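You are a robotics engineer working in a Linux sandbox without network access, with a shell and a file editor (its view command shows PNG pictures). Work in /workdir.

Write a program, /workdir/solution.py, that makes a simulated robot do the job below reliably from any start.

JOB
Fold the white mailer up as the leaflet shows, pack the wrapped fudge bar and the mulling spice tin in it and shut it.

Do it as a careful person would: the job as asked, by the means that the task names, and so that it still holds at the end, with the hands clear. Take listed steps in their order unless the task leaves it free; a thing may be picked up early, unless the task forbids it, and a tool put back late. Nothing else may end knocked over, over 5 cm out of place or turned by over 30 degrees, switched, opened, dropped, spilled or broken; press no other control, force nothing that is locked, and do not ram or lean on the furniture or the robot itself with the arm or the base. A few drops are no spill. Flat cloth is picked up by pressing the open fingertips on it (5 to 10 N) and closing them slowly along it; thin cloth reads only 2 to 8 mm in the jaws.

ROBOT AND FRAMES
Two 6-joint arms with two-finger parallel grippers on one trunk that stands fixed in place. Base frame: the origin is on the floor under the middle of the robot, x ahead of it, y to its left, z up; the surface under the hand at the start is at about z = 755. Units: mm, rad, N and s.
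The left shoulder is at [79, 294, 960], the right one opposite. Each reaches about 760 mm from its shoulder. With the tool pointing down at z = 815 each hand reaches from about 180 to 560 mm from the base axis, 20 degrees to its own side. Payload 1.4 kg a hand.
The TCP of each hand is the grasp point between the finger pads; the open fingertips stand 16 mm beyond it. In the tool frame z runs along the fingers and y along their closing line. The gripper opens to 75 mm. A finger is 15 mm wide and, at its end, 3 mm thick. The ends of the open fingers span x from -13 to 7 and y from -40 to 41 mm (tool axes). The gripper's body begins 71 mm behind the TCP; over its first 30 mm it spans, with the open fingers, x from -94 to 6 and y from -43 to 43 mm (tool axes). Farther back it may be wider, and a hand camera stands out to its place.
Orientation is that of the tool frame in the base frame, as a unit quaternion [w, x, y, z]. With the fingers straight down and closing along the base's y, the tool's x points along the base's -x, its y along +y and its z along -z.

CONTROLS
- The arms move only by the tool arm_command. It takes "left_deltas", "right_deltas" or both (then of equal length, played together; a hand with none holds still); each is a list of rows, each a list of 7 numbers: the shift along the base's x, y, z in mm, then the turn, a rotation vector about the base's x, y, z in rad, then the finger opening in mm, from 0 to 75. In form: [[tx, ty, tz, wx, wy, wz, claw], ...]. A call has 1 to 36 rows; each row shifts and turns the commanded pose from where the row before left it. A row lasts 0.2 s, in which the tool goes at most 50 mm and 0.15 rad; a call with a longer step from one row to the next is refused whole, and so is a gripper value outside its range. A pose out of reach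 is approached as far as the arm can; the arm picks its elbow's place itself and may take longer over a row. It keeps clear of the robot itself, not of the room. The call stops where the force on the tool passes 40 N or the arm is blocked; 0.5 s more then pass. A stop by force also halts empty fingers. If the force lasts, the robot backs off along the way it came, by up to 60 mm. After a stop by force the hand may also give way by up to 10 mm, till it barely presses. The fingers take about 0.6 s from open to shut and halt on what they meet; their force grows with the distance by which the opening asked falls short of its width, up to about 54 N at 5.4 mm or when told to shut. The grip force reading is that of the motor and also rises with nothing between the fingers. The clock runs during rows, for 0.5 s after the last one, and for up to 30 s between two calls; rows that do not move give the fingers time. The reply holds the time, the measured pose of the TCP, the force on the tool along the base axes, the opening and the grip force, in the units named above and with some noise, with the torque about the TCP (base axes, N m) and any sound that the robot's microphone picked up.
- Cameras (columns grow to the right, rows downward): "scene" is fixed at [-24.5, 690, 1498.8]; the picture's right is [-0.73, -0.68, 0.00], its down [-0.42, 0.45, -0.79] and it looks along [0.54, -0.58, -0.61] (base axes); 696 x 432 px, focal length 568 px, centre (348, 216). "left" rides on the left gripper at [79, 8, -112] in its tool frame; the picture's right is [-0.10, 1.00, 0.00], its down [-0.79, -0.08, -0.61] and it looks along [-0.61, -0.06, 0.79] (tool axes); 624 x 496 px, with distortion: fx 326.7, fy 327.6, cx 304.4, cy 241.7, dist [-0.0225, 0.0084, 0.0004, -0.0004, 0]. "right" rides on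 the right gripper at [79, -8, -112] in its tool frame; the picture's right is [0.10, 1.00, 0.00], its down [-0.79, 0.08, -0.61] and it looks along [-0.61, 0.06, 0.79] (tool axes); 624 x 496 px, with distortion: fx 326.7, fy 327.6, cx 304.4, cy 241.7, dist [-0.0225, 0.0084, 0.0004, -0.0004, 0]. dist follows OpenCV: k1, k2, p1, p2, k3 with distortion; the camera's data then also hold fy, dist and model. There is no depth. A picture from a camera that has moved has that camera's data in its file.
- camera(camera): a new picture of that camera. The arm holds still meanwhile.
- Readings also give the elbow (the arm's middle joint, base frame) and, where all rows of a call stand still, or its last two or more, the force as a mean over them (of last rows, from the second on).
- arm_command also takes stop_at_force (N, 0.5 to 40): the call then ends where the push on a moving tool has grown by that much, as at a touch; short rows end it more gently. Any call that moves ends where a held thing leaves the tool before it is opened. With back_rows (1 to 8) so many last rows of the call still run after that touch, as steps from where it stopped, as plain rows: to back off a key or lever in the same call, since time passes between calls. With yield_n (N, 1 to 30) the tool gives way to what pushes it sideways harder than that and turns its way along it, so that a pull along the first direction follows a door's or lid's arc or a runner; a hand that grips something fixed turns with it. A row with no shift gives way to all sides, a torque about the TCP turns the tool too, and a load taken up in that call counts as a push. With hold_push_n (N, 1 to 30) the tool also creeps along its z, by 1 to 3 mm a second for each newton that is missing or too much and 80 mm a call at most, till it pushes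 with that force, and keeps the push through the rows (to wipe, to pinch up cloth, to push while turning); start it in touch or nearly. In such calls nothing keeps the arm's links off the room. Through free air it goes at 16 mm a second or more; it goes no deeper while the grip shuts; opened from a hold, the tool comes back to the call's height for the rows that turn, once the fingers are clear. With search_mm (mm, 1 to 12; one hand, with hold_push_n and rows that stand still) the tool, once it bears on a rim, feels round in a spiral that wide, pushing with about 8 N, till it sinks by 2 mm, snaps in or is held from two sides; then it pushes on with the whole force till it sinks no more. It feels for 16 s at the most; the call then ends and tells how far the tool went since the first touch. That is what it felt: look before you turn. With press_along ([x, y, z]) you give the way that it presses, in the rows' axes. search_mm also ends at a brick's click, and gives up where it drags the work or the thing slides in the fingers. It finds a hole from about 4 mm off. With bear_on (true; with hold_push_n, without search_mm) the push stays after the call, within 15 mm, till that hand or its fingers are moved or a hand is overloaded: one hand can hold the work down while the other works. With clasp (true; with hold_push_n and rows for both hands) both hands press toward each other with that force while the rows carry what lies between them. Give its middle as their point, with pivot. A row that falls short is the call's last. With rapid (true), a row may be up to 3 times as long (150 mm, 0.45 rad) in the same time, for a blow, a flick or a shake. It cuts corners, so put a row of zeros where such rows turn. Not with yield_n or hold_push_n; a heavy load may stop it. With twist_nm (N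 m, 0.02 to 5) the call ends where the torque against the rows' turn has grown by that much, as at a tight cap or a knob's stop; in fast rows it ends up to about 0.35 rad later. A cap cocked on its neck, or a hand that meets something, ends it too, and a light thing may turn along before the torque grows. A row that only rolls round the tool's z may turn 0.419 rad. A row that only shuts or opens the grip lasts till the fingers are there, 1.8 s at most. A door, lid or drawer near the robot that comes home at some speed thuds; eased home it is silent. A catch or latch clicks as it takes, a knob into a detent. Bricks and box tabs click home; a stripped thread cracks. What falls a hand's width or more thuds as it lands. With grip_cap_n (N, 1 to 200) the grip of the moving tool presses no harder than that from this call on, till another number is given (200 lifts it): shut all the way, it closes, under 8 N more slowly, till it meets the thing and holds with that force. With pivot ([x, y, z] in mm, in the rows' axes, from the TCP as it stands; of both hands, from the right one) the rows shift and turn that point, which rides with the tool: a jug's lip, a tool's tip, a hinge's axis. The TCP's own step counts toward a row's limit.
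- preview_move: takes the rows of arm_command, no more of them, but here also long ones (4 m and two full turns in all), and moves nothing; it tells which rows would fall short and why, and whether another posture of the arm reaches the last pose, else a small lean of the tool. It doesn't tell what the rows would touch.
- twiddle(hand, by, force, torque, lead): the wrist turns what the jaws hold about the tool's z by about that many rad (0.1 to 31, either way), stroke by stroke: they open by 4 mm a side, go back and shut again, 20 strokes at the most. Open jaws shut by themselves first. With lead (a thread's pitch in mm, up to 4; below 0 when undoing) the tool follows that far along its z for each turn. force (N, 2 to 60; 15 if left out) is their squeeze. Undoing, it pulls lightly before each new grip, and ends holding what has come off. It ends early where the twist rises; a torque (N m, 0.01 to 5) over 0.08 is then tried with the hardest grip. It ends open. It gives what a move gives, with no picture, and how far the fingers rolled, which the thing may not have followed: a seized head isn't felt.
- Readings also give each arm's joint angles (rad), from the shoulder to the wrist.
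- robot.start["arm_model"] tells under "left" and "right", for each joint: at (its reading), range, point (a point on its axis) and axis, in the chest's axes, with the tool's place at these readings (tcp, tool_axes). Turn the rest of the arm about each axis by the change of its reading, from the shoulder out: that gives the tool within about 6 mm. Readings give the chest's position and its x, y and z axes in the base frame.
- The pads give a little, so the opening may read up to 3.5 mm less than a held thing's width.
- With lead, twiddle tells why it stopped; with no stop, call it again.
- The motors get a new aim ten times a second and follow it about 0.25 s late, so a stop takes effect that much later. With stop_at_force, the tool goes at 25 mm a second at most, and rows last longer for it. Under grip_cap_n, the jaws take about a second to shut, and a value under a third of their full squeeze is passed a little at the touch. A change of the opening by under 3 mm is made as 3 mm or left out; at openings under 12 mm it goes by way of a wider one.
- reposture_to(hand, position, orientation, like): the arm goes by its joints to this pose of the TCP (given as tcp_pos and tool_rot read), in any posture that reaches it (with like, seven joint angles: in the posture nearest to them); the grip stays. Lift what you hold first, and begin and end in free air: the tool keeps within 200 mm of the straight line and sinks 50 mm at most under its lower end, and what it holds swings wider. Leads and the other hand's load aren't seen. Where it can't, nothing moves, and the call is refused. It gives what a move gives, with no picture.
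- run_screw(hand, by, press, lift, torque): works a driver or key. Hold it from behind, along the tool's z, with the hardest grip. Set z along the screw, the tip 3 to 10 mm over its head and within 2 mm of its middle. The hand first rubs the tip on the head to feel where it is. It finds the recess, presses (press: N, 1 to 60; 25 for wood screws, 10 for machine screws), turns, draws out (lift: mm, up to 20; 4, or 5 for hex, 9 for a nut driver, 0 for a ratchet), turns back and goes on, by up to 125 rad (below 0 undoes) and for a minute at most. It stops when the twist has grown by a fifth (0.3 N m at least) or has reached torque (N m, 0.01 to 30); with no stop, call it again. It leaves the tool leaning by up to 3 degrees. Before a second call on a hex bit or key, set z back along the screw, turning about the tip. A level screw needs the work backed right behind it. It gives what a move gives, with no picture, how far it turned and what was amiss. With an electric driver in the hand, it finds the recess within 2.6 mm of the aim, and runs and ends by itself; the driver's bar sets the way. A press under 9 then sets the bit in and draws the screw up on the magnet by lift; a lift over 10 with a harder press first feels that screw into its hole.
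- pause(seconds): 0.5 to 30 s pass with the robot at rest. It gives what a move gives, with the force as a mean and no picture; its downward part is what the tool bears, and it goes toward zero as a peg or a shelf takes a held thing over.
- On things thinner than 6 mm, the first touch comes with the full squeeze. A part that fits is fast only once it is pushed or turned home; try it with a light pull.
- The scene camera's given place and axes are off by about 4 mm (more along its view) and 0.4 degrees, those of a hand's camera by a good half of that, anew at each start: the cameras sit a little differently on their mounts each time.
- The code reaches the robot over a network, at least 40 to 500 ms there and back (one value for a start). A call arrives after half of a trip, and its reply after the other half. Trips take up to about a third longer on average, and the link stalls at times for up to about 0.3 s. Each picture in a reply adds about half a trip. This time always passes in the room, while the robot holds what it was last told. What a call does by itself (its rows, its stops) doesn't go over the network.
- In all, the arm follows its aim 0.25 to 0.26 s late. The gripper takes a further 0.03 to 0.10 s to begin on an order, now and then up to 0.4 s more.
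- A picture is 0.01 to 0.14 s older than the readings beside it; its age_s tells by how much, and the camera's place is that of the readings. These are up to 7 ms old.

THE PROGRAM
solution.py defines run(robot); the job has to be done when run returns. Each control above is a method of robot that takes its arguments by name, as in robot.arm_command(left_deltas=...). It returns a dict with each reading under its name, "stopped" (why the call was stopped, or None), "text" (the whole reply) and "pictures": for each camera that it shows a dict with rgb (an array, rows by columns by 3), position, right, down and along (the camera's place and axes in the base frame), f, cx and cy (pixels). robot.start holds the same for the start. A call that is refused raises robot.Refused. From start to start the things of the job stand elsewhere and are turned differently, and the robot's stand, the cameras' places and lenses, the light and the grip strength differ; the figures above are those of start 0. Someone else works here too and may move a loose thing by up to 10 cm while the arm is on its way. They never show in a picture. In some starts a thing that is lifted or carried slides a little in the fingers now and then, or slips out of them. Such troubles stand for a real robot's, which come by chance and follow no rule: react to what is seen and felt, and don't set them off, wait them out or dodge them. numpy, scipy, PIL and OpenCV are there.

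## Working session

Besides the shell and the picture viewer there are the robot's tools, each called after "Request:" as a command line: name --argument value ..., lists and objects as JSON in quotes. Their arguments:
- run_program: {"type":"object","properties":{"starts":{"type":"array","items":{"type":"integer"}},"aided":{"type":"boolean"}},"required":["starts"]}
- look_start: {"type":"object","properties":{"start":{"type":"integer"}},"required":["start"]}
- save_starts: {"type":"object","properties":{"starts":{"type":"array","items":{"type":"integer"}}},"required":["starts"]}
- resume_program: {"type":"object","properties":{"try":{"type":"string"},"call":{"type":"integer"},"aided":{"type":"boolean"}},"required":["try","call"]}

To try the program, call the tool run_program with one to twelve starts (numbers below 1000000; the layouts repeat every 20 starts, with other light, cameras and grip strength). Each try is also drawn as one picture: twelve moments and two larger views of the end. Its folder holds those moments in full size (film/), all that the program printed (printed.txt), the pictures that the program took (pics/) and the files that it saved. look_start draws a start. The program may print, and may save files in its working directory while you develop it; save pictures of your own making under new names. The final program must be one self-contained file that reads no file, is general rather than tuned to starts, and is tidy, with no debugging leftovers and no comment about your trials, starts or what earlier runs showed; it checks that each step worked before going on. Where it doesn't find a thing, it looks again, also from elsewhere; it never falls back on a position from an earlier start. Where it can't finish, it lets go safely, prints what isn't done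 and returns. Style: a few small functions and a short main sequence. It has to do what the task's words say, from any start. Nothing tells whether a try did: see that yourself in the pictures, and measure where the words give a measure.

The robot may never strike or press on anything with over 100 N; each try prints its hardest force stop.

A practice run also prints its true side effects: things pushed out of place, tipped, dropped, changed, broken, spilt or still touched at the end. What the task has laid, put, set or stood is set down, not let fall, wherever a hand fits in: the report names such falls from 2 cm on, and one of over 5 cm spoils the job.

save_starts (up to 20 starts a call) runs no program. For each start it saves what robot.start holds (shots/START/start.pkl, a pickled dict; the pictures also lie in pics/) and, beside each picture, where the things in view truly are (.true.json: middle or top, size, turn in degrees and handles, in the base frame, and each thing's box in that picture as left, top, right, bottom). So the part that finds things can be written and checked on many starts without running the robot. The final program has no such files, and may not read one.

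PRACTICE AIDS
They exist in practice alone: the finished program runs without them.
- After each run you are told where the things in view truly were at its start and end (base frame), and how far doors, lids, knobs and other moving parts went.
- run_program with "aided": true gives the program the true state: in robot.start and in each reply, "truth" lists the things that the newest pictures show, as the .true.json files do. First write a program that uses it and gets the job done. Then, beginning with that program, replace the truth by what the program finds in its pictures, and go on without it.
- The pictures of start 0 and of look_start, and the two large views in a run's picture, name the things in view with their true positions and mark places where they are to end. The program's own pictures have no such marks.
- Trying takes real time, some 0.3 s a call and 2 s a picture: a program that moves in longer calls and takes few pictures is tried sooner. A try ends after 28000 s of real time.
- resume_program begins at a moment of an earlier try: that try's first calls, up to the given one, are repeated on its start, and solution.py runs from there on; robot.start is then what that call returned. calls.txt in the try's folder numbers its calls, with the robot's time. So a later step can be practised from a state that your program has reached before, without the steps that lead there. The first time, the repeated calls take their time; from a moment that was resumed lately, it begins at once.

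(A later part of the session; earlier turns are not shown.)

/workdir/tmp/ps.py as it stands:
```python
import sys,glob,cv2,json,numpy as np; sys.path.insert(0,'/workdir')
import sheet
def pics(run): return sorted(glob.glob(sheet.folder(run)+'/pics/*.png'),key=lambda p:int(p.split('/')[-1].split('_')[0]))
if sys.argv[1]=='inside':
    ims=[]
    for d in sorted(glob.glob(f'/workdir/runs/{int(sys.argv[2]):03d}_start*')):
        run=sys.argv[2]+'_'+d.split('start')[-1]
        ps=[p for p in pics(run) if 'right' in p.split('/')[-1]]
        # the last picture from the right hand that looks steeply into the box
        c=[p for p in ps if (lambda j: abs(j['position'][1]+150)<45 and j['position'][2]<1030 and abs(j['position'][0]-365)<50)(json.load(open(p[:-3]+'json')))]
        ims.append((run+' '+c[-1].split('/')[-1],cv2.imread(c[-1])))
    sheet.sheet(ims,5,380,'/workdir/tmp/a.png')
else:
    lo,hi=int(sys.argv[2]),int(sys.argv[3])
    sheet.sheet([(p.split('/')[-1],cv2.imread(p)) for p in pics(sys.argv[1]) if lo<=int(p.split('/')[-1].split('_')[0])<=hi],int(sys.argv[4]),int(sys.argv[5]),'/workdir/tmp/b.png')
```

Request:
run_program --starts '[244,245,246,247,248,249,250,251,252,253]'

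```text
start 244: the program ran to its end; ended at 985 s after 526 calls; force stops 0; side effects: none; picture: runs/085_start244/film.png
truly, at the start (base frame, mm): white mailer middle [375.0, -20.0, 756.0], turned -90.0 degrees; wrapped fudge bar middle [534.0, 345.0, 764.0], turned 122.0 degrees; white mailer inside top [379.0, -20.0, 758.0], turned -90.0 degrees; mulling spice tin middle [528.0, -298.0, 764.0], turned -95.0 degrees; white mailer right inner wall middle [375.0, -206.0, 756.0], turned to 0.0 degrees (shut 90.0, open 0.0); white mailer right wall top middle [375.0, -173.0, 756.0], turned to 0.0 degrees (shut 90.0, open 0.0); white mailer left inner wall middle [375.0, 166.0, 756.0], turned to 0.0 degrees (shut 90.0, open 0.0); white mailer right front ear middle [292.0, -129.0, 756.0], turned to -0.0 degrees (shut 90.0, open 0.0); white mailer right outer wall middle [375.0, -139.0, 756.0], turned to -0.0 degrees (shut 90.0, open 0.0); white mailer left wall top middle [375.0, 133.0, 756.0], turned to 0.0 degrees (shut 90.0, open 0.0)
truly, at the end (base frame, mm): white mailer middle [376.0, 0.0, 756.0], turned -83.0 degrees; white mailer left wall top middle [366.0, 85.0, 818.0], turned to 82.3 degrees (shut 90.0, open 0.0); white mailer right wall top middle [387.0, -84.0, 817.0], turned to 93.5 degrees (shut 90.0, open 0.0); white mailer right lid wing middle [382.0, -77.0, 820.0], turned to 89.0 degrees (shut 90.0, open 0.0); white mailer left lid wing middle [363.0, 76.0, 820.0], turned to 91.0 degrees (shut 90.0, open 0.0); white mailer right outer wall middle [387.0, -88.0, 787.0], turned to 89.6 degrees (shut 90.0, open 0.0); white mailer left outer wall middle [365.0, 88.0, 787.0], turned to 89.6 degrees (shut 90.0,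 open 0.0); white mailer left inner wall middle [366.0, 81.0, 788.0], turned to 97.0 degrees (shut 90.0, open 0.0); white mailer right inner wall middle [386.0, -81.0, 787.0], turned to 85.8 degrees (shut 90.0, open 0.0); white mailer lid middle [383.0, 1.0, 840.0], turned to 64.2 degrees (shut 90.0, open 0.0); white mailer tuck flap middle [331.0, -6.0, 836.0], turned to 104.1 degrees (shut 90.0, open 0.0); white mailer front wall middle [322.0, -7.0, 787.0], turned to 89.5 degrees (shut 90.0, open 0.0); white mailer back wall middle [430.0, 7.0, 787.0], turned to 90.2 degrees (shut 90.0, open 0.0); leaflet middle [777.0, 219.0, 888.0], turned -92.0 degrees
truly, parts that move: white mailer right inner wall turns from 90 (shut) to 0 (open) degrees: 0 at the start, 0 to 103.6 on the way, 85.8 at the end; white mailer right wall top turns from 90 (shut) to 0 (open) degrees: 0 at the start, -0.8 to 98 on the way, 93.5 at the end; white mailer left inner wall turns from 90 (shut) to 0 (open) degrees: 0 at the start, 0 to 111.7 on the way, 97 at the end; white mailer right front ear turns from 90 (shut) to 0 (open) degrees: -0 at the start, -29 to 153.1 on the way, 89.5 at the end; white mailer right outer wall turns from 90 (shut) to 0 (open) degrees: -0 at the start, -1.1 to 90.4 on the way, 89.6 at the end; white mailer left wall top turns from 90 (shut) to 0 (open) degrees: 0 at the start, -0.1 to 97.7 on the way, 82.3 at the end; white mailer left outer wall turns from 90 (shut) to 0 (open) degrees: -0 at the start, -0.5 to 90 on the way, 89.6 at the end; white mailer left front ear turns from 90 (shut) to 0 (open) degrees: -0 at the start, -29 to 153.1 on the way, 89.5 at the end
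Trouble: the lid does not stay shut
Trouble: the lid does not stay shut
Trouble: the lid does not stay shut
Trouble: the lid does not stay shut
Trouble: the lid does not stay shut
Trouble: the lid does not stay shut
Not done: shut the lid

start 245: the program ran to its end; ended at 1020 s after 524 calls; force stops 0; side effects: none; picture: runs/085_start245/film.png
truly, at the start (base frame, mm): white mailer middle [375.0, 130.0, 756.0], turned -90.0 degrees; wrapped fudge bar middle [511.0, 474.0, 764.0], turned -93.0 degrees; white mailer inside top [379.0, 130.0, 758.0], turned -90.0 degrees; mulling spice tin middle [544.0, -192.0, 764.0], turned -44.0 degrees; white mailer left inner wall middle [375.0, 316.0, 756.0], turned to 0.0 degrees (shut 90.0, open 0.0); white mailer left wall top middle [375.0, 283.0, 756.0], turned to 0.0 degrees (shut 90.0, open 0.0); white mailer left front ear middle [292.0, 239.0, 756.0], turned to -0.0 degrees (shut 90.0, open 0.0); white mailer right inner wall middle [375.0, -56.0, 756.0], turned to 0.0 degrees (shut 90.0, open 0.0); white mailer left outer wall middle [375.0, 249.0, 756.0], turned to -0.0 degrees (shut 90.0, open 0.0); white mailer right wall top middle [375.0, -23.0, 756.0], turned to 0.0 degrees (shut 90.0, open 0.0)
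truly, at the end (base frame, mm): white mailer middle [386.0, 1.0, 756.0], turned -91.0 degrees; white mailer left wall top middle [388.0, 86.0, 818.0], turned to 82.7 degrees (shut 90.0, open 0.0); white mailer right wall top middle [385.0, -84.0, 818.0], turned to 83.6 degrees (shut 90.0, open 0.0); white mailer left lid wing middle [388.0, 77.0, 793.0], turned to 93.6 degrees (shut 90.0, open 0.0); white mailer left outer wall middle [388.0, 89.0, 787.0], turned to 89.6 degrees (shut 90.0, open 0.0); white mailer left inner wall middle [387.0, 82.0, 788.0], turned to 96.6 degrees (shut 90.0, open 0.0); white mailer right lid wing middle [386.0, -76.0, 793.0], turned to 90.2 degrees (shut 90.0, open 0.0); white mailer right outer wall middle [385.0, -88.0, 787.0], turned to 89.6 degrees (shut 90.0, open 0.0); white mailer right inner wall middle [385.0, -80.0, 788.0], turned to 95.7 degrees (shut 90.0, open 0.0); white mailer lid middle [387.0, 1.0, 816.0], turned to 90.9 degrees (shut 90.0, open 0.0); white mailer tuck flap middle [335.0, 2.0, 787.0], turned to 88.7 degrees (shut 90.0, open 0.0); white mailer front wall middle [332.0, 2.0, 787.0], turned to 89.2 degrees (shut 90.0, open 0.0); white mailer back wall middle [440.0, 0.0, 787.0], turned to 91.2 degrees (shut 90.0, open 0.0)
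truly, parts that move: white mailer left inner wall turns from 90 (shut) to 0 (open) degrees: 0 at the start, 0 to 108.5 on the way, 96.6 at the end; white mailer left wall top turns from 90 (shut) to 0 (open) degrees: 0 at the start, -0.1 to 98.2 on the way, 82.7 at the end; white mailer left front ear turns from 90 (shut) to 0 (open) degrees: -0 at the start, -29.4 to 152.1 on the way, 89.5 at the end; white mailer right inner wall turns from 90 (shut) to 0 (open) degrees: 0 at the start, 0 to 111.2 on the way, 95.7 at the end; white mailer left outer wall turns from 90 (shut) to 0 (open) degrees: -0 at the start, -0.1 to 90.2 on the way, 89.6 at the end; white mailer right wall top turns from 90 (shut) to 0 (open) degrees: 0 at the start, -0.9 to 97.8 on the way, 83.6 at the end; white mailer right outer wall turns from 90 (shut) to 0 (open) degrees: -0 at the start, -0.3 to 90.4 on the way, 89.6 at the end; white mailer right back ear turns from 90 (shut) to 0 (open) degrees: 0 at the start, -32.2 to 157.4 on the way, 89.8 at the end
Trouble: the fudge bar has slipped
The mailer is folded, packed and shut.

start 246: the program ran to its end; ended at 978 s after 536 calls; force stops 0; side effects: none; picture: runs/085_start246/film.png
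truly, at the start (base frame, mm): white mailer middle [325.0, 80.0, 756.0], turned -90.0 degrees; wrapped fudge bar middle [445.0, 435.0, 764.0], turned 145.0 degrees; white mailer inside top [329.0, 80.0, 758.0], turned -90.0 degrees; mulling spice tin middle [476.0, -184.0, 764.0], turned -95.0 degrees; white mailer left inner wall middle [325.0, 266.0, 756.0], turned to 0.0 degrees (shut 90.0, open 0.0); white mailer right inner wall middle [325.0, -106.0, 756.0], turned to 0.0 degrees (shut 90.0, open 0.0); white mailer left wall top middle [325.0, 233.0, 756.0], turned to 0.0 degrees (shut 90.0, open 0.0); white mailer left front ear middle [242.0, 189.0, 756.0], turned to -0.0 degrees (shut 90.0, open 0.0); white mailer right wall top middle [325.0, -73.0, 756.0], turned to 0.0 degrees (shut 90.0, open 0.0); white mailer left outer wall middle [325.0, 199.0, 756.0], turned to -0.0 degrees (shut 90.0, open 0.0); white mailer right outer wall middle [325.0, -39.0, 756.0], turned to -0.0 degrees (shut 90.0, open 0.0); white mailer right front ear middle [242.0, -29.0, 756.0], turned to -0.0 degrees (shut 90.0, open 0.0); white mailer left back ear middle [408.0, 189.0, 756.0], turned to 0.0 degrees (shut 90.0, open 0.0); white mailer right back ear middle [408.0, -29.0, 756.0], turned to 0.0 degrees (shut 90.0, open 0.0)
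truly, at the end (base frame, mm): white mailer middle [395.0, 1.0, 756.0], turned -83.0 degrees; white mailer left wall top middle [385.0, 86.0, 818.0], turned to 83.8 degrees (shut 90.0, open 0.0); white mailer right wall top middle [406.0, -83.0, 817.0], turned to 93.6 degrees (shut 90.0, open 0.0); white mailer left lid wing middle [387.0, 77.0, 793.0], turned to 92.8 degrees (shut 90.0, open 0.0); white mailer left outer wall middle [384.0, 89.0, 787.0], turned to 89.6 degrees (shut 90.0, open 0.0); white mailer left inner wall middle [385.0, 82.0, 788.0], turned to 95.5 degrees (shut 90.0, open 0.0); white mailer right lid wing middle [406.0, -76.0, 793.0], turned to 89.1 degrees (shut 90.0, open 0.0); white mailer right outer wall middle [407.0, -87.0, 787.0], turned to 89.6 degrees (shut 90.0, open 0.0); white mailer right inner wall middle [406.0, -80.0, 787.0], turned to 85.7 degrees (shut 90.0, open 0.0); white mailer lid middle [396.0, 1.0, 815.0], turned to 91.4 degrees (shut 90.0, open 0.0); white mailer front wall middle [341.0, -6.0, 787.0], turned to 89.4 degrees (shut 90.0, open 0.0); white mailer tuck flap middle [344.0, -5.0, 786.0], turned to 88.2 degrees (shut 90.0, open 0.0); white mailer back wall middle [448.0, 8.0, 787.0], turned to 91.0 degrees (shut 90.0, open 0.0); leaflet middle [740.0, 300.0, 888.0], turned -90.0 degrees
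truly, parts that move: white mailer left inner wall turns from 90 (shut) to 0 (open) degrees: 0 at the start, 0 to 102.3 on the way, 95.5 at the end; white mailer right inner wall turns from 90 (shut) to 0 (open) degrees: 0 at the start, 0 to 103.2 on the way, 85.7 at the end; white mailer left wall top turns from 90 (shut) to 0 (open) degrees: 0 at the start, -0.2 to 98 on the way, 83.8 at the end; white mailer left front ear turns from 90 (shut) to 0 (open) degrees: -0 at the start, -30.8 to 154.6 on the way, 89.5 at the end; white mailer right wall top turns from 90 (shut) to 0 (open) degrees: 0 at the start, -0.9 to 98 on the way, 93.6 at the end; white mailer left outer wall turns from 90 (shut) to 0 (open) degrees: -0 at the start, -0.1 to 90.1 on the way, 89.6 at the end; white mailer right outer wall turns from 90 (shut) to 0 (open) degrees: -0 at the start, -0.7 to 90.5 on the way, 89.6 at the end; white mailer right front ear turns from 90 (shut) to 0 (open) degrees: -0 at the start, -30.8 to 154 on the way, 89.9 at the end
Trouble: the right hand has slipped off the mailer
Trouble: the right hand does not come to rest where it should
The mailer is folded, packed and shut.

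start 247: the program ran to its end; ended at 342 s after 193 calls; force stops 0; side effects: none; picture: runs/085_start247/film.png
truly, at the start (base frame, mm): white mailer middle [375.0, -20.0, 756.0], turned -90.0 degrees; wrapped fudge bar middle [521.0, 329.0, 764.0], turned 1.0 degrees; white mailer inside top [379.0, -20.0, 758.0], turned -90.0 degrees; mulling spice tin middle [544.0, -294.0, 764.0], turned 88.0 degrees; white mailer left front ear middle [292.0, 89.0, 756.0], turned to -0.0 degrees (shut 90.0, open 0.0); white mailer left outer wall middle [375.0, 99.0, 756.0], turned to -0.0 degrees (shut 90.0, open 0.0); white mailer left wall top middle [375.0, 133.0, 756.0], turned to 0.0 degrees (shut 90.0, open 0.0); white mailer left inner wall middle [375.0, 166.0, 756.0], turned to 0.0 degrees (shut 90.0, open 0.0); white mailer front wall middle [291.0, -20.0, 756.0], turned to 0.0 degrees (shut 90.0, open 0.0); white mailer left back ear middle [458.0, 89.0, 756.0], turned to 0.0 degrees (shut 90.0, open 0.0); white mailer back wall middle [460.0, -20.0, 756.0], turned to -0.0 degrees (shut 90.0, open 0.0); white mailer left lid wing middle [543.0, 79.0, 756.0], turned to 0.0 degrees (shut 90.0, open 0.0); white mailer right front ear middle [292.0, -129.0, 756.0], turned to -0.0 degrees (shut 90.0, open 0.0); white mailer right outer wall middle [375.0, -139.0, 756.0], turned to -0.0 degrees (shut 90.0, open 0.0); white mailer lid middle [542.0, -20.0, 756.0], turned to -0.0 degrees (shut 90.0, open 0.0); white mailer right back ear middle [458.0, -129.0, 756.0], turned to 0.0 degrees (shut 90.0, open 0.0)
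truly, at the end (base frame, mm): white mailer middle [488.0, -8.0, 757.0], turned -119.0 degrees; wrapped fudge bar middle [521.0, 329.0, 764.0], turned 1.0 degrees; white mailer inside top [491.0, -10.0, 758.0], turned -119.0 degrees; mulling spice tin middle [544.0, -294.0, 764.0], turned 88.0 degrees; white mailer left front ear middle [481.0, 121.0, 782.0], turned to 0.0 degrees (shut 90.0, open 0.0); white mailer left lid wing middle [652.0, 12.0, 838.0], turned to 24.4 degrees (shut 90.0, open 0.0); white mailer left wall top middle [562.0, 125.0, 757.0], turned to -0.0 degrees (shut 90.0, open 0.0); white mailer left outer wall middle [546.0, 96.0, 757.0], turned to 0.3 degrees (shut 90.0, open 0.0); white mailer left inner wall middle [579.0, 154.0, 757.0], turned to 0.1 degrees (shut 90.0, open 0.0); white mailer right inner wall middle [397.0, -170.0, 757.0], turned to 0.7 degrees (shut 90.0, open 0.0); white mailer left back ear middle [607.0, 50.0, 776.0], turned to 0.4 degrees (shut 90.0, open 0.0); white mailer right front ear middle [375.0, -69.0, 782.0], turned to -0.1 degrees (shut 90.0, open 0.0); white mailer right wall top middle [413.0, -141.0, 757.0], turned to -0.2 degrees (shut 90.0, open 0.0); white mailer right outer wall middle [430.0, -112.0, 757.0], turned to -0.2 degrees (shut 90.0, open 0.0); white mailer right lid wing middle [561.0, -163.0, 831.0], turned to 0.1 degrees (shut 90.0, open 0.0); white mailer front wall middle [427.0, 26.0, 783.0], turned to 59.4 degrees (shut 90.0, open 0.0)
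truly, parts that move: white mailer left front ear turns from 90 (shut) to 0 (open) degrees: -0 at the start, -0 to 0.1 on the way, 0 at the end; white mailer left outer wall turns from 90 (shut) to 0 (open) degrees: -0 at the start, -0 to 0.3 on the way, 0.3 at the end; white mailer left wall top turns from 90 (shut) to 0 (open) degrees: 0 at the start, -0.2 to 0 on the way, -0 at the end; white mailer left inner wall turns from 90 (shut) to 0 (open) degrees: 0 at the start, 0 to 0.2 on the way, 0.1 at the end; white mailer front wall turns from 90 (shut) to 0 (open) degrees: 0 at the start, 0 to 102.2 on the way, 59.4 at the end; white mailer left back ear turns from 90 (shut) to 0 (open) degrees: 0 at the start, 0 to 0.5 on the way, 0.4 at the end; white mailer back wall turns from 90 (shut) to 0 (open) degrees: -0 at the start, -0.2 to 91 on the way, 41.3 at the end; white mailer left lid wing turns from 90 (shut) to 0 (open) degrees: 0 at the start, 0 to 47.2 on the way, 24.4 at the end
Trouble: the front wall does not stand
Trouble: the left hand cannot reach [516. 186. 969.]
Trouble: the left hand cannot reach [516. 185. 969.]
Trouble: the left hand cannot reach [517. 185. 971.]
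Trouble: the left hand cannot reach [517. 184. 971.]
Trouble: the left hand cannot reach [517. 184. 971.]
Not done: fold the front wall up; fold the back wall up; fold the left front ear in; fold the right front ear in; fold the left back ear in; fold the right back ear in; lock the left side wall; lock the right side wall; pack the fudge bar; pack the spice tin; fold the tuck flap; fold the left wing; fold the right wing; shut the lid

start 248: the program ran to its end; ended at 961 s after 524 calls; force stops 0; side effects: none; picture: runs/085_start248/film.png
truly, at the start (base frame, mm): white mailer middle [275.0, 30.0, 756.0], turned -90.0 degrees; wrapped fudge bar middle [434.0, 368.0, 764.0], turned 168.0 degrees; white mailer inside top [279.0, 30.0, 758.0], turned -90.0 degrees; mulling spice tin middle [404.0, -239.0, 764.0], turned -93.0 degrees; white mailer right outer wall middle [275.0, -89.0, 756.0], turned to -0.0 degrees (shut 90.0, open 0.0); white mailer left outer wall middle [275.0, 149.0, 756.0], turned to -0.0 degrees (shut 90.0, open 0.0); white mailer left wall top middle [275.0, 183.0, 756.0], turned to 0.0 degrees (shut 90.0, open 0.0); white mailer right wall top middle [275.0, -123.0, 756.0], turned to 0.0 degrees (shut 90.0, open 0.0); white mailer left back ear middle [358.0, 139.0, 756.0], turned to 0.0 degrees (shut 90.0, open 0.0); white mailer left inner wall middle [275.0, 216.0, 756.0], turned to 0.0 degrees (shut 90.0, open 0.0); white mailer right front ear middle [192.0, -79.0, 756.0], turned to -0.0 degrees (shut 90.0, open 0.0); white mailer right inner wall middle [275.0, -156.0, 756.0], turned to 0.0 degrees (shut 90.0, open 0.0); white mailer right back ear middle [358.0, -79.0, 756.0], turned to 0.0 degrees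 (shut 90.0, open 0.0); white mailer left front ear middle [192.0, 139.0, 756.0], turned to -0.0 degrees (shut 90.0, open 0.0); white mailer front wall middle [191.0, 30.0, 756.0], turned to 0.0 degrees (shut 90.0, open 0.0); white mailer back wall middle [360.0, 30.0, 756.0], turned to -0.0 degrees (shut 90.0, open 0.0)
truly, at the end (base frame, mm): white mailer middle [394.0, 7.0, 756.0], turned -90.0 degrees; white mailer left wall top middle [394.0, 92.0, 818.0], turned to 81.6 degrees (shut 90.0, open 0.0); white mailer right wall top middle [394.0, -78.0, 818.0], turned to 83.0 degrees (shut 90.0, open 0.0); white mailer left lid wing middle [395.0, 84.0, 793.0], turned to 91.0 degrees (shut 90.0, open 0.0); white mailer left outer wall middle [394.0, 95.0, 787.0], turned to 89.6 degrees (shut 90.0, open 0.0); white mailer left inner wall middle [394.0, 88.0, 789.0], turned to 97.6 degrees (shut 90.0, open 0.0); white mailer right lid wing middle [395.0, -70.0, 793.0], turned to 91.1 degrees (shut 90.0, open 0.0); white mailer right outer wall middle [394.0, -82.0, 787.0], turned to 89.6 degrees (shut 90.0, open 0.0); white mailer right inner wall middle [394.0, -74.0, 788.0], turned to 96.2 degrees (shut 90.0, open 0.0); white mailer lid middle [394.0, 7.0, 815.0], turned to 91.1 degrees (shut 90.0, open 0.0); white mailer tuck flap middle [343.0, 7.0, 786.0], turned to 88.5 degrees (shut 90.0, open 0.0); white mailer front wall middle [340.0, 7.0, 787.0], turned to 89.2 degrees (shut 90.0, open 0.0); white mailer back wall middle [447.0, 7.0, 787.0], turned to 91.2 degrees (shut 90.0, open 0.0); leaflet middle [690.0, 250.0, 888.0], turned -90.0 degrees
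truly, parts that move: white mailer right outer wall turns from 90 (shut) to 0 (open) degrees: -0 at the start, -1.1 to 90.4 on the way, 89.6 at the end; white mailer left outer wall turns from 90 (shut) to 0 (open) degrees: -0 at the start, -0.1 to 90 on the way, 89.6 at the end; white mailer left wall top turns from 90 (shut) to 0 (open) degrees: 0 at the start, -0.1 to 97.9 on the way, 81.6 at the end; white mailer right wall top turns from 90 (shut) to 0 (open) degrees: 0 at the start, -0.9 to 97.5 on the way, 83 at the end; white mailer left back ear turns from 90 (shut) to 0 (open) degrees: 0 at the start, -33.2 to 157.6 on the way, 89.5 at the end; white mailer left inner wall turns from 90 (shut) to 0 (open) degrees: 0 at the start, 0 to 111.3 on the way, 97.6 at the end; white mailer right front ear turns from 90 (shut) to 0 (open) degrees: -0 at the start, -28 to 152.3 on the way, 89.6 at the end; white mailer right inner wall turns from 90 (shut) to 0 (open) degrees: 0 at the start, 0 to 111.5 on the way, 96.2 at the end
Trouble: the left wing stays flat
The mailer is folded, packed and shut.

start 249: the program ran to its end; ended at 1076 s after 506 calls; force stops 1, the hardest at 40 N; side effects: none; picture: runs/085_start249/film.png
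truly, at the start (base frame, mm): white mailer middle [325.0, 80.0, 756.0], turned -90.0 degrees; wrapped fudge bar middle [388.0, 474.0, 764.0], turned 20.0 degrees; white mailer inside top [329.0, 80.0, 758.0], turned -90.0 degrees; mulling spice tin middle [479.0, -289.0, 764.0], turned -103.0 degrees; white mailer left inner wall middle [325.0, 266.0, 756.0], turned to 0.0 degrees (shut 90.0, open 0.0); white mailer right inner wall middle [325.0, -106.0, 756.0], turned to 0.0 degrees (shut 90.0, open 0.0); white mailer left wall top middle [325.0, 233.0, 756.0], turned to 0.0 degrees (shut 90.0, open 0.0); white mailer right wall top middle [325.0, -73.0, 756.0], turned to 0.0 degrees (shut 90.0, open 0.0); white mailer left front ear middle [242.0, 189.0, 756.0], turned to -0.0 degrees (shut 90.0, open 0.0); white mailer left outer wall middle [325.0, 199.0, 756.0], turned to -0.0 degrees (shut 90.0, open 0.0); white mailer right outer wall middle [325.0, -39.0, 756.0], turned to -0.0 degrees (shut 90.0, open 0.0); white mailer left back ear middle [408.0, 189.0, 756.0], turned to 0.0 degrees (shut 90.0, open 0.0); white mailer right back ear middle [408.0, -29.0, 756.0], turned to 0.0 degrees (shut 90.0, open 0.0)
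truly, at the end (base frame, mm): white mailer middle [386.0, 1.0, 756.0], turned -90.0 degrees; white mailer left wall top middle [386.0, 86.0, 818.0], turned to 80.1 degrees (shut 90.0, open 0.0); white mailer right wall top middle [386.0, -85.0, 818.0], turned to 81.8 degrees (shut 90.0, open 0.0); white mailer left lid wing middle [387.0, 77.0, 793.0], turned to 92.4 degrees (shut 90.0, open 0.0); white mailer left outer wall middle [386.0, 89.0, 787.0], turned to 89.6 degrees (shut 90.0, open 0.0); white mailer left inner wall middle [386.0, 82.0, 789.0], turned to 99.1 degrees (shut 90.0, open 0.0); white mailer right lid wing middle [387.0, -76.0, 793.0], turned to 90.7 degrees (shut 90.0, open 0.0); white mailer right outer wall middle [386.0, -88.0, 787.0], turned to 89.6 degrees (shut 90.0, open 0.0); white mailer right inner wall middle [386.0, -81.0, 789.0], turned to 97.5 degrees (shut 90.0, open 0.0); white mailer lid middle [387.0, 1.0, 815.0], turned to 91.1 degrees (shut 90.0, open 0.0); white mailer tuck flap middle [335.0, 1.0, 786.0], turned to 88.4 degrees (shut 90.0, open 0.0); white mailer front wall middle [332.0, 1.0, 787.0], turned to 89.2 degrees (shut 90.0, open 0.0); white mailer back wall middle [440.0, 0.0, 787.0], turned to 91.2 degrees (shut 90.0, open 0.0); leaflet middle [740.0, 300.0, 888.0], turned -90.0 degrees
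truly, parts that move: white mailer left inner wall turns from 90 (shut) to 0 (open) degrees: 0 at the start, 0 to 109 on the way, 99.1 at the end; white mailer right inner wall turns from 90 (shut) to 0 (open) degrees: 0 at the start, 0 to 111.2 on the way, 97.5 at the end; white mailer left wall top turns from 90 (shut) to 0 (open) degrees: 0 at the start, -0.1 to 88.4 on the way, 80.1 at the end; white mailer right wall top turns from 90 (shut) to 0 (open) degrees: 0 at the start, -0.7 to 96.6 on the way, 81.8 at the end; white mailer left front ear turns from 90 (shut) to 0 (open) degrees: -0 at the start, -28.9 to 157.2 on the way, 89.5 at the end; white mailer left outer wall turns from 90 (shut) to 0 (open) degrees: -0 at the start, -0.3 to 89.9 on the way, 89.6 at the end; white mailer right outer wall turns from 90 (shut) to 0 (open) degrees: -0 at the start, -0.3 to 90.4 on the way, 89.6 at the end; white mailer left back ear turns from 90 (shut) to 0 (open) degrees: 0 at the start, -30.7 to 158.8 on the way, 89.5 at the end
Trouble: stopped in row 2 (right hand): the force on the tool passed its limit at 40 N (the readings are from after the stop); the commanded pose is now the measured one
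The mailer is folded, packed and shut.

start 250: the program ran to its end; ended at 1069 s after 616 calls; force stops 0; side effects: none; picture: runs/085_start250/film.png
truly, at the start (base frame, mm): white mailer middle [425.0, 130.0, 756.0], turned -90.0 degrees; wrapped fudge bar middle [585.0, 492.0, 764.0], turned 151.0 degrees; white mailer inside top [429.0, 130.0, 758.0], turned -90.0 degrees; mulling spice tin middle [558.0, -237.0, 764.0], turned -100.0 degrees; white mailer left front ear middle [342.0, 239.0, 756.0], turned to -0.0 degrees (shut 90.0, open 0.0); white mailer front wall middle [341.0, 130.0, 756.0], turned to 0.0 degrees (shut 90.0, open 0.0); white mailer left outer wall middle [425.0, 249.0, 756.0], turned to -0.0 degrees (shut 90.0, open 0.0); white mailer left wall top middle [425.0, 283.0, 756.0], turned to 0.0 degrees (shut 90.0, open 0.0); white mailer left inner wall middle [425.0, 316.0, 756.0], turned to 0.0 degrees (shut 90.0, open 0.0); white mailer left back ear middle [508.0, 239.0, 756.0], turned to 0.0 degrees (shut 90.0, open 0.0); white mailer back wall middle [510.0, 130.0, 756.0], turned to -0.0 degrees (shut 90.0, open 0.0); white mailer right front ear middle [342.0, 21.0, 756.0], turned to -0.0 degrees (shut 90.0, open 0.0); white mailer right outer wall middle [425.0, 11.0, 756.0], turned to -0.0 degrees (shut 90.0, open 0.0); white mailer left lid wing middle [593.0, 229.0, 756.0], turned to 0.0 degrees (shut 90.0, open 0.0); white mailer right wall top middle [425.0, -23.0, 756.0], turned to 0.0 degrees (shut 90.0, open 0.0); white mailer right back ear middle [508.0, 21.0, 756.0], turned to 0.0 degrees (shut 90.0, open 0.0)
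truly, at the end (base frame, mm): white mailer middle [403.0, 10.0, 756.0], turned -94.0 degrees; white mailer left wall top middle [409.0, 95.0, 818.0], turned to 79.4 degrees (shut 90.0, open 0.0); white mailer right wall top middle [397.0, -75.0, 817.0], turned to 93.3 degrees (shut 90.0, open 0.0); white mailer left lid wing middle [409.0, 86.0, 793.0], turned to 92.8 degrees (shut 90.0, open 0.0); white mailer right lid wing middle [399.0, -67.0, 793.0], turned to 89.1 degrees (shut 90.0, open 0.0); white mailer left outer wall middle [409.0, 98.0, 787.0], turned to 89.6 degrees (shut 90.0, open 0.0); white mailer right outer wall middle [397.0, -78.0, 787.0], turned to 89.6 degrees (shut 90.0, open 0.0); white mailer left inner wall middle [408.0, 91.0, 789.0], turned to 99.8 degrees (shut 90.0, open 0.0); white mailer right inner wall middle [398.0, -71.0, 787.0], turned to 86.0 degrees (shut 90.0, open 0.0); white mailer lid middle [403.0, 10.0, 815.0], turned to 91.3 degrees (shut 90.0, open 0.0); white mailer tuck flap middle [352.0, 13.0, 786.0], turned to 88.3 degrees (shut 90.0, open 0.0); white mailer front wall middle [349.0, 14.0, 787.0], turned to 89.3 degrees (shut 90.0, open 0.0); white mailer back wall middle [456.0, 6.0, 787.0], turned to 91.1 degrees (shut 90.0, open 0.0)
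truly, parts that move: white mailer left front ear turns from 90 (shut) to 0 (open) degrees: -0 at the start, -27.8 to 156.7 on the way, 89.5 at the end; white mailer front wall turns from 90 (shut) to 0 (open) degrees: 0 at the start, 0 to 148.6 on the way, 89.3 at the end; white mailer left outer wall turns from 90 (shut) to 0 (open) degrees: -0 at the start, -0.2 to 90.4 on the way, 89.6 at the end; white mailer left wall top turns from 90 (shut) to 0 (open) degrees: 0 at the start, -0.1 to 90.2 on the way, 79.4 at the end; white mailer left inner wall turns from 90 (shut) to 0 (open) degrees: 0 at the start, 0 to 111.8 on the way, 99.8 at the end; white mailer left back ear turns from 90 (shut) to 0 (open) degrees: 0 at the start, -35 to 156.2 on the way, 89.5 at the end; white mailer back wall turns from 90 (shut) to 0 (open) degrees: -0 at the start, -1.3 to 150.1 on the way, 91.1 at the end; white mailer right front ear turns from 90 (shut) to 0 (open) degrees: -0 at the start, -27.8 to 158.7 on the way, 90 at the end
Trouble: the right hand has slipped off the mailer
Trouble: the right hand does not come to rest where it should
Trouble: the right hand does not come to rest where it should
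Trouble: the lid does not stay shut
Trouble: the lid does not stay shut
The mailer is folded, packed and shut.

start 251: the program ran to its end; ended at 892 s after 496 calls; force stops 0; side effects: none; picture: runs/085_start251/film.png
truly, at the start (base frame, mm): white mailer middle [275.0, 80.0, 756.0], turned -90.0 degrees; wrapped fudge bar middle [428.0, 413.0, 764.0], turned 25.0 degrees; white mailer inside top [279.0, 80.0, 758.0], turned -90.0 degrees; mulling spice tin middle [401.0, -192.0, 764.0], turned -94.0 degrees; white mailer right outer wall middle [275.0, -39.0, 756.0], turned to -0.0 degrees (shut 90.0, open 0.0); white mailer right wall top middle [275.0, -73.0, 756.0], turned to 0.0 degrees (shut 90.0, open 0.0); white mailer right inner wall middle [275.0, -106.0, 756.0], turned to 0.0 degrees (shut 90.0, open 0.0); white mailer right front ear middle [192.0, -29.0, 756.0], turned to -0.0 degrees (shut 90.0, open 0.0); white mailer right back ear middle [358.0, -29.0, 756.0], turned to 0.0 degrees (shut 90.0, open 0.0); white mailer front wall middle [191.0, 80.0, 756.0], turned to 0.0 degrees (shut 90.0, open 0.0); white mailer back wall middle [360.0, 80.0, 756.0], turned to -0.0 degrees (shut 90.0, open 0.0); white mailer right lid wing middle [443.0, -19.0, 756.0], turned to 0.0 degrees (shut 90.0, open 0.0); white mailer lid middle [442.0, 80.0, 756.0], turned to -0.0 degrees (shut 90.0, open 0.0); white mailer left outer wall middle [275.0, 199.0, 756.0], turned to -0.0 degrees (shut 90.0, open 0.0); white mailer left front ear middle [192.0, 189.0, 756.0], turned to -0.0 degrees (shut 90.0, open 0.0); white mailer left back ear middle [358.0, 189.0, 756.0], turned to 0.0 degrees (shut 90.0, open 0.0)
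truly, at the end (base frame, mm): white mailer middle [383.0, -5.0, 756.0], turned -90.0 degrees; white mailer left wall top middle [383.0, 80.0, 818.0], turned to 81.2 degrees (shut 90.0, open 0.0); white mailer right wall top middle [384.0, -90.0, 818.0], turned to 82.2 degrees (shut 90.0, open 0.0); white mailer left lid wing middle [384.0, 71.0, 793.0], turned to 91.6 degrees (shut 90.0, open 0.0); white mailer left outer wall middle [383.0, 83.0, 787.0], turned to 89.6 degrees (shut 90.0, open 0.0); white mailer left inner wall middle [383.0, 76.0, 789.0], turned to 98.1 degrees (shut 90.0, open 0.0); white mailer right lid wing middle [385.0, -82.0, 793.0], turned to 90.4 degrees (shut 90.0, open 0.0); white mailer right outer wall middle [384.0, -94.0, 787.0], turned to 89.6 degrees (shut 90.0, open 0.0); white mailer right inner wall middle [384.0, -87.0, 788.0], turned to 97.0 degrees (shut 90.0, open 0.0); white mailer lid middle [384.0, -5.0, 815.0], turned to 91.2 degrees (shut 90.0, open 0.0); white mailer tuck flap middle [332.0, -5.0, 786.0], turned to 88.4 degrees (shut 90.0, open 0.0); white mailer front wall middle [329.0, -5.0, 787.0], turned to 89.3 degrees (shut 90.0, open 0.0); white mailer back wall middle [437.0, -5.0, 787.0], turned to 91.1 degrees (shut 90.0, open 0.0); leaflet middle [690.0, 300.0, 888.0], turned -90.0 degrees
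truly, parts that move: white mailer right outer wall turns from 90 (shut) to 0 (open) degrees: -0 at the start, -1.5 to 90.4 on the way, 89.6 at the end; white mailer right wall top turns from 90 (shut) to 0 (open) degrees: 0 at the start, -0.9 to 97.8 on the way, 82.2 at the end; white mailer right inner wall turns from 90 (shut) to 0 (open) degrees: 0 at the start, 0 to 110.5 on the way, 97 at the end; white mailer right front ear turns from 90 (shut) to 0 (open) degrees: -0 at the start, -27.8 to 155.8 on the way, 89.6 at the end; white mailer right back ear turns from 90 (shut) to 0 (open) degrees: 0 at the start, -32.9 to 156.6 on the way, 89.5 at the end; white mailer front wall turns from 90 (shut) to 0 (open) degrees: 0 at the start, 0 to 148.6 on the way, 89.3 at the end; white mailer back wall turns from 90 (shut) to 0 (open) degrees: -0 at the start, -0.1 to 149.6 on the way, 91.1 at the end; white mailer right lid wing turns from 90 (shut) to 0 (open) degrees: 0 at the start, -1.2 to 153.8 on the way, 90.4 at the end
The mailer is folded, packed and shut.

start 252: the program ran to its end; ended at 1208 s after 571 calls; force stops 0; side effects: none; picture: runs/085_start252/film.png
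truly, at the start (base frame, mm): white mailer middle [375.0, 130.0, 756.0], turned -90.0 degrees; wrapped fudge bar middle [466.0, 458.0, 764.0], turned 141.0 degrees; white mailer inside top [379.0, 130.0, 758.0], turned -90.0 degrees; mulling spice tin middle [513.0, -240.0, 764.0], turned -71.0 degrees; white mailer left inner wall middle [375.0, 316.0, 756.0], turned to 0.0 degrees (shut 90.0, open 0.0); white mailer left wall top middle [375.0, 283.0, 756.0], turned to 0.0 degrees (shut 90.0, open 0.0); white mailer left front ear middle [292.0, 239.0, 756.0], turned to -0.0 degrees (shut 90.0, open 0.0); white mailer left outer wall middle [375.0, 249.0, 756.0], turned to -0.0 degrees (shut 90.0, open 0.0); white mailer right inner wall middle [375.0, -56.0, 756.0], turned to 0.0 degrees (shut 90.0, open 0.0); white mailer left back ear middle [458.0, 239.0, 756.0], turned to 0.0 degrees (shut 90.0, open 0.0); white mailer right wall top middle [375.0, -23.0, 756.0], turned to 0.0 degrees (shut 90.0, open 0.0)
truly, at the end (base frame, mm): white mailer middle [384.0, 1.0, 756.0], turned -87.0 degrees; white mailer left wall top middle [379.0, 86.0, 818.0], turned to 84.0 degrees (shut 90.0, open 0.0); white mailer right wall top middle [388.0, -84.0, 817.0], turned to 93.2 degrees (shut 90.0, open 0.0); white mailer left lid wing middle [381.0, 78.0, 793.0], turned to 90.8 degrees (shut 90.0, open 0.0); white mailer left outer wall middle [379.0, 90.0, 787.0], turned to 89.6 degrees (shut 90.0, open 0.0); white mailer right lid wing middle [389.0, -76.0, 793.0], turned to 90.1 degrees (shut 90.0, open 0.0); white mailer left inner wall middle [379.0, 82.0, 788.0], turned to 95.3 degrees (shut 90.0, open 0.0); white mailer right outer wall middle [389.0,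 -87.0, 787.0], turned to 89.6 degrees (shut 90.0, open 0.0); white mailer right inner wall middle [388.0, -80.0, 787.0], turned to 86.1 degrees (shut 90.0, open 0.0); white mailer lid middle [384.0, 1.0, 815.0], turned to 91.3 degrees (shut 90.0, open 0.0); white mailer tuck flap middle [332.0, -2.0, 786.0], turned to 88.3 degrees (shut 90.0, open 0.0); white mailer front wall middle [329.0, -2.0, 787.0], turned to 89.2 degrees (shut 90.0, open 0.0); white mailer back wall middle [437.0, 4.0, 787.0], turned to 91.2 degrees (shut 90.0, open 0.0)
truly, parts that move: white mailer left inner wall turns from 90 (shut) to 0 (open) degrees: 0 at the start, 0 to 108.2 on the way, 95.3 at the end; white mailer left wall top turns from 90 (shut) to 0 (open) degrees: 0 at the start, -0.2 to 97.3 on the way, 84 at the end; white mailer left front ear turns from 90 (shut) to 0 (open) degrees: -0 at the start, -28.6 to 157.5 on the way, 89.5 at the end; white mailer left outer wall turns from 90 (shut) to 0 (open) degrees: -0 at the start, -0 to 90.3 on the way, 89.6 at the end; white mailer right inner wall turns from 90 (shut) to 0 (open) degrees: 0 at the start, 0 to 109.9 on the way, 86.1 at the end; white mailer left back ear turns from 90 (shut) to 0 (open) degrees: 0 at the start, -40.1 to 153.9 on the way, 89.5 at the end; white mailer right wall top turns from 90 (shut) to 0 (open) degrees: 0 at the start, -0.9 to 96.9 on the way, 93.2 at the end; white mailer right outer wall turns from 90 (shut) to 0 (open) degrees: -0 at the start, -2.1 to 90.4 on the way, 89.6 at the end
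Trouble: the left hand cannot reach [466.  -6. 975.]
Trouble: the left hand cannot reach [472.  -6. 975.]
Trouble: the left hand cannot reach [477.  -2. 975.]
The mailer is folded, packed and shut.

start 253: the program ran to its end; ended at 986 s after 488 calls; force stops 0; side effects: none; picture: runs/085_start253/film.png
truly, at the start (base frame, mm): white mailer middle [425.0, 30.0, 756.0], turned -90.0 degrees; wrapped fudge bar middle [556.0, 348.0, 764.0], turned -9.0 degrees; white mailer inside top [429.0, 30.0, 758.0], turned -90.0 degrees; mulling spice tin middle [565.0, -311.0, 764.0], turned -96.0 degrees; white mailer right front ear middle [342.0, -79.0, 756.0], turned to -0.0 degrees (shut 90.0, open 0.0); white mailer right wall top middle [425.0, -123.0, 756.0], turned to 0.0 degrees (shut 90.0, open 0.0); white mailer right inner wall middle [425.0, -156.0, 756.0], turned to 0.0 degrees (shut 90.0, open 0.0); white mailer right outer wall middle [425.0, -89.0, 756.0], turned to -0.0 degrees (shut 90.0, open 0.0); white mailer front wall middle [341.0, 30.0, 756.0], turned to 0.0 degrees (shut 90.0, open 0.0); white mailer right back ear middle [508.0, -79.0, 756.0], turned to 0.0 degrees (shut 90.0, open 0.0); white mailer back wall middle [510.0, 30.0, 756.0], turned to -0.0 degrees (shut 90.0, open 0.0); white mailer left front ear middle [342.0, 139.0, 756.0], turned to -0.0 degrees (shut 90.0, open 0.0); white mailer right lid wing middle [593.0, -70.0, 756.0], turned to 0.0 degrees (shut 90.0, open 0.0); white mailer left outer wall middle [425.0, 149.0, 756.0], turned to -0.0 degrees (shut 90.0, open 0.0); white mailer left inner wall middle [425.0, 216.0, 756.0], turned to 0.0 degrees (shut 90.0, open 0.0); white mailer lid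 middle [592.0, 30.0, 756.0], turned to -0.0 degrees (shut 90.0, open 0.0)
truly, at the end (base frame, mm): white mailer middle [393.0, 2.0, 756.0], turned -89.0 degrees; white mailer left wall top middle [392.0, 87.0, 818.0], turned to 79.4 degrees (shut 90.0, open 0.0); white mailer right wall top middle [395.0, -84.0, 818.0], turned to 83.2 degrees (shut 90.0, open 0.0); white mailer left lid wing middle [393.0, 78.0, 793.0], turned to 91.3 degrees (shut 90.0, open 0.0); white mailer left outer wall middle [391.0, 90.0, 787.0], turned to 89.6 degrees (shut 90.0, open 0.0); white mailer right lid wing middle [396.0, -75.0, 793.0], turned to 92.0 degrees (shut 90.0, open 0.0); white mailer left inner wall middle [392.0, 83.0, 789.0], turned to 99.8 degrees (shut 90.0, open 0.0); white mailer right outer wall middle [395.0, -87.0, 787.0], turned to 89.6 degrees (shut 90.0, open 0.0); white mailer right inner wall middle [395.0, -80.0, 788.0], turned to 96.1 degrees (shut 90.0, open 0.0); white mailer lid middle [394.0, 2.0, 815.0], turned to 91.2 degrees (shut 90.0, open 0.0); white mailer tuck flap middle [342.0, 0.0, 786.0], turned to 88.4 degrees (shut 90.0, open 0.0); white mailer front wall middle [339.0, 0.0, 787.0], turned to 89.2 degrees (shut 90.0, open 0.0); white mailer back wall middle [447.0, 3.0, 787.0], turned to 91.2 degrees (shut 90.0, open 0.0)
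truly, parts that move: white mailer right front ear turns from 90 (shut) to 0 (open) degrees: -0 at the start, -27.8 to 152.4 on the way, 89.5 at the end; white mailer right wall top turns from 90 (shut) to 0 (open) degrees: 0 at the start, -0.9 to 97.2 on the way, 83.2 at the end; white mailer right inner wall turns from 90 (shut) to 0 (open) degrees: 0 at the start, 0 to 110.9 on the way, 96.1 at the end; white mailer right outer wall turns from 90 (shut) to 0 (open) degrees: -0 at the start, -1.8 to 90.4 on the way, 89.6 at the end; white mailer front wall turns from 90 (shut) to 0 (open) degrees: 0 at the start, 0 to 148.6 on the way, 89.2 at the end; white mailer right back ear turns from 90 (shut) to 0 (open) degrees: 0 at the start, -32.9 to 167.6 on the way, 89.6 at the end; white mailer back wall turns from 90 (shut) to 0 (open) degrees: -0 at the start, -0.2 to 149.6 on the way, 91.2 at the end; white mailer left front ear turns from 90 (shut) to 0 (open) degrees: -0 at the start, -27.8 to 160.8 on the way, 89.5 at the end
The mailer is folded, packed and shut.
```

```bash
cd /workdir; cp runs/076_start213/solution.py solution.py; sed -n '/^def spring/,/^def flatten_wing/p' src/c_steps.py; ls runs/085_start247/pics/*.png | xargs -n1 basename | sort -n | tr '\n' ' '; python3 tmp/ps.py 85_247 60 175 5 380
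```

```text
def spring(angle, rest):
    """The torque (N mm) with which the crease of the front or back wall resists."""
    return 6 * np.clip(angle - rest, 0, 0.3 * angle + 12)


def peel(b, name, crease, out, length, behind, yaw, pitch, force):
    """Bend a flat panel up a little: one fingertip leans behind its crease, the other hooks its edge, the hand tips."""
    out, width = vec(*out, 0), length + behind
    wide = min(75, width + 9)

    def at(angle, span, grip=None, force=0, lever=1, height=0):
        R = turn(angle * np.cross(out, (0, 0, 1)))
        middle = vec(*crease, CARD + height) - behind * out + R @ out * span / 2
        return At(rigid(R, middle) @ hand(LEFT, (0, 0, 0), yaw, pitch), down(force), grip,
                  np.cross(down(force), lever * R @ out * span / 2))
    b.approach(LEFT, at(-4, wide, wide, height=40))
    b.go(LEFT, at(-4, wide, height=8))
    b.settle(LEFT)
    b.go(LEFT, at(-4, wide), at(-4, wide, force=4, lever=0), at(-4, wide, force=force, lever=0.4), step=4)
    b.go(LEFT, *[at(-4, width, length - 6, force, 0.4)] * 7, grip_cap_n=12)
    for angles in ((4, 12, 20), (29, 38)):
        b.go(LEFT, *[at(a, width - 1 - a / 10, force=force) for a in angles])
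    b.wait(4)
    b.go(LEFT, at(30, width - 6, wide, 5), at(23, wide, force=1), at(19, wide, height=8), grip_cap_n=FREE_GRIP)
    b.go(LEFT, shift(*4 * out[:2], 40) @ b.aim(LEFT))
    b.angles[name] = 16


def from_side(x, y, z):
    """The left hand laid over to its side, so that its fingers can reach in under a panel."""
    return hand(LEFT, (x, y, z), roll=-52)


def raise_lid(b):
    """Get a fingertip under the lid, by way of its left wing, and swing it up so that the back wall stays half up."""
    def under(angle, rest=0, y=None):
        radius, R = np.interp(angle, (10, 55, 85), (112, 105, 95)), ry(-angle)
        y = y or np.interp(angle, (10, 70), (82, 72))
        force = (spring(angle, rest) + 30 * R[0, 0]) / radius * R[:, 2] + (0, -1.5 * max(0, 1 - angle / 80), 0)
        return At(from_side(*(R @ (radius, y, -2) + (54, 0, 4))), force)
    survey(b, LEFT, {'back': (0, 70)})
    if b.angles['back'] < 25:
        drag(b, short_of_leaflet(b, 312, 30, 8))
        park(b, RIGHT)
        if b.angles['left wing'] < 10:
            peel(b, 'left wing', (176, 77.3), (0, 1), 53.7, 12, 0, 20, 22)
        b.go(LEFT, At(hand(LEFT, (170, 150, 70), 0, 10, -25), grip=0))
        with leaning(b, RIGHT, hand(RIGHT, (-10, 30, 3), -80, 35), down(15), 0):
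            b.approach(LEFT, from_side(170, 160, 35), {'left wing': (0, 45)})
            require(b.angles['left wing'] >= 10, 'the left wing stays flat')
            b.go(LEFT, from_side(170, 142, 9))
            b.settle(LEFT)
            b.go(LEFT, from_side(170, 130, 5), At(from_side(168, 84, 5), (0, -2, 0)), step=6)
            b.go(LEFT, *[under(a) for a in range(5, 97, 7)], step=8)
            b.wait(8)
            b.go(LEFT, *[under(a, 50, 78) for a in range(85, 40, -10)], *[under(33, y=y).pose for y in (100, 180)],
                 step=12)
            b.go(LEFT, hand(LEFT, (60, 220, 110), -45, 15, -25))
        b.angles['back'] = 45
        survey(b, LEFT, {'back': (0, 70), 'left wing': (0, 45)})
    require(b.angles['back'] >= 25, 'the lid stays flat')


def ears_of(wall):
    """A wall's ears get bent back a little as it is folded."""
    return {part(s, wall + ' ear'): (-18, 3) for s in SIDES}


def fold_front(b):
    """Push the front wall up and far enough over that it springs back to upright."""
    def at(angle, rest, gap=0, lift=0):
        over, torque = np.interp(angle, (80, 100), (0, 1)), 0.75 * spring(angle, rest)
        (x, y, z), _ = on_panel('front', (-116, -55, 0), {'front': angle})
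        edge, on_edge = vec(x - 1 - gap, y, max(3, z + lift - 12)), min(5, torque / 62 / np.sin(np.radians(angle)))
        face, normal = on_panel('front', (-104, -55, -2), {'front': angle})
        pose = rigid(ry(np.interp(angle, (20, 100), (-25, -10))), edge + over * (face - edge))
        force = (1 - over) * vec(on_edge, 0, 0) + over * normal * torque / 50
        return At(pose @ hand(LEFT, (0, 0, 0), -90, 28), force, 0)
    loose = {'front': (0, 100), 'back': (20, 70)}
    survey(b, LEFT, loose)
    for _ in range(2):
        if b.angles['front'] < 14:
            drag(b, shift(x=12) @ WORK_PLACE, {'back': (20, 70)})
            park(b, RIGHT)
            peel(b, 'front', (-54, 50), (-1, 0), 62, 6, -90, 10, 18)
            survey(b, LEFT, loose)
    rest = b.angles['front']
    require(rest >= 10, 'the front wall stays flat')
    if rest < 74:
        b.go(LEFT, at(rest, rest, 12, 60))
        with leaning(b, RIGHT, hand(RIGHT, (-10, 160, 3), -90, 38), down(22), 75):
            b.go(LEFT, at(rest, rest, 12, 20))
            b.settle(LEFT)
            b.go(LEFT, at(rest, rest, 12), step=4)
            for angles in np.split(np.linspace(rest, 135, 16), 4):
                b.go(LEFT, *[at(a, rest) for a in angles], step=6)
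            b.go(LEFT, At(at(150, rest).pose, (3, 0, -12)))
            b.wait(10)
            b.go(LEFT, at(135, 85), at(120, 85), at(100, 85), at(85, 85, 5), at(75, 85, 10, 60), step=10)
            park(b, LEFT)
        b.angles.update({'front': 87, **dict.fromkeys(ears_of('front'), -8)})
        survey(b, LEFT, {**loose, **ears_of('front')})
    require(b.angles['front'] >= 74, 'the front wall does not stand')


def push_back_wall(b):
    """Push the back wall over by the lid, far enough that it springs back to upright."""
    def at(angle, rest, y=70):
        radius, torque = np.interp(angle, (90, 125), (90, 80)), 0.75 * spring(angle, rest)
        angles, rub = {'back': angle, 'lid': torque * (1 - 61 / radius) / 5.4}, np.interp(angle, (70, 95), (0.35, 0))
        point, normal = on_panel('lid', (54 + radius, y, -2.5), angles)
        return At(from_side(*point), torque / radius * (normal - rub * ry(90) @ normal))
    rest = b.angles['back']
    drag(b, short_of_leaflet(b, 382, 0, 72))
    park(b, LEFT, RIGHT)
    with leaning(b, RIGHT, hand(RIGHT, (5, 178, 3), -90, 38), down(22), 75):
        b.go(LEFT, At(hand(LEFT, (60, 200, 100), -45, 15, -25), grip=0), *[from_side(116, y, 22) for y in (172, 78)])
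        for angles in np.split(np.linspace(rest - 3, 132, 12), 4):
            b.go(LEFT, *[at(a, rest) for a in angles], step=8)
            b.wait(2)
        b.go(LEFT, At(at(149, rest).pose, (-3, 0, -12)))
        b.wait(10)
        b.go(LEFT, *[at(a, 85) for a in (135, 120, 110, 100, 85, 68)], step=10)
        b.go(LEFT, at(68, 85, 190), hand(LEFT, (40, 230, 110), -45, 15, -25))
    b.angles.update({'back': 86, **dict.fromkeys(ears_of('back'), -8)})


def fold_back(b):
    """The side walls only lock if the back wall stays all but upright, so it gets a second push if it needs one."""
    loose = {'front': (55, 100), 'back': (20, 100)}
    survey(b, LEFT, loose)
    for _ in range(2):
        if b.angles['back'] < 85:
            push_back_wall(b)
            survey(b, LEFT, {**loose, **ears_of('back')}, ({}, {'back': 50}))
    require(b.angles['back'] >= 80, 'the back wall does not stand')


# ---------------------------------------------------------------- ears and side walls

WALLS = {'front': (55, 100), 'back': (55, 100)}
ENDS = {-1: 'front', 1: 'back'}


def flatten_wing(b):
000_left.png 000_right.png 000_scene.png 001_scene.png 006_left.png 011_left.png 016_left.png 019_left.png 023_right.png 028_right.png 033_right.png 038_right.png 042_left.png 046_right.png 050_left.png 053_left.png 061_left.png 065_left.png 084_left.png 100_left.png 103_left.png 106_left.png 113_left.png 116_left.png 133_left.png 136_left.png 143_left.png 146_left.png 162_left.png 184_left.png 187_left.png 192_left.png 213_left.png 215_left.png 219_left.png 222_left.png 225_left.png 228_left.png 
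```

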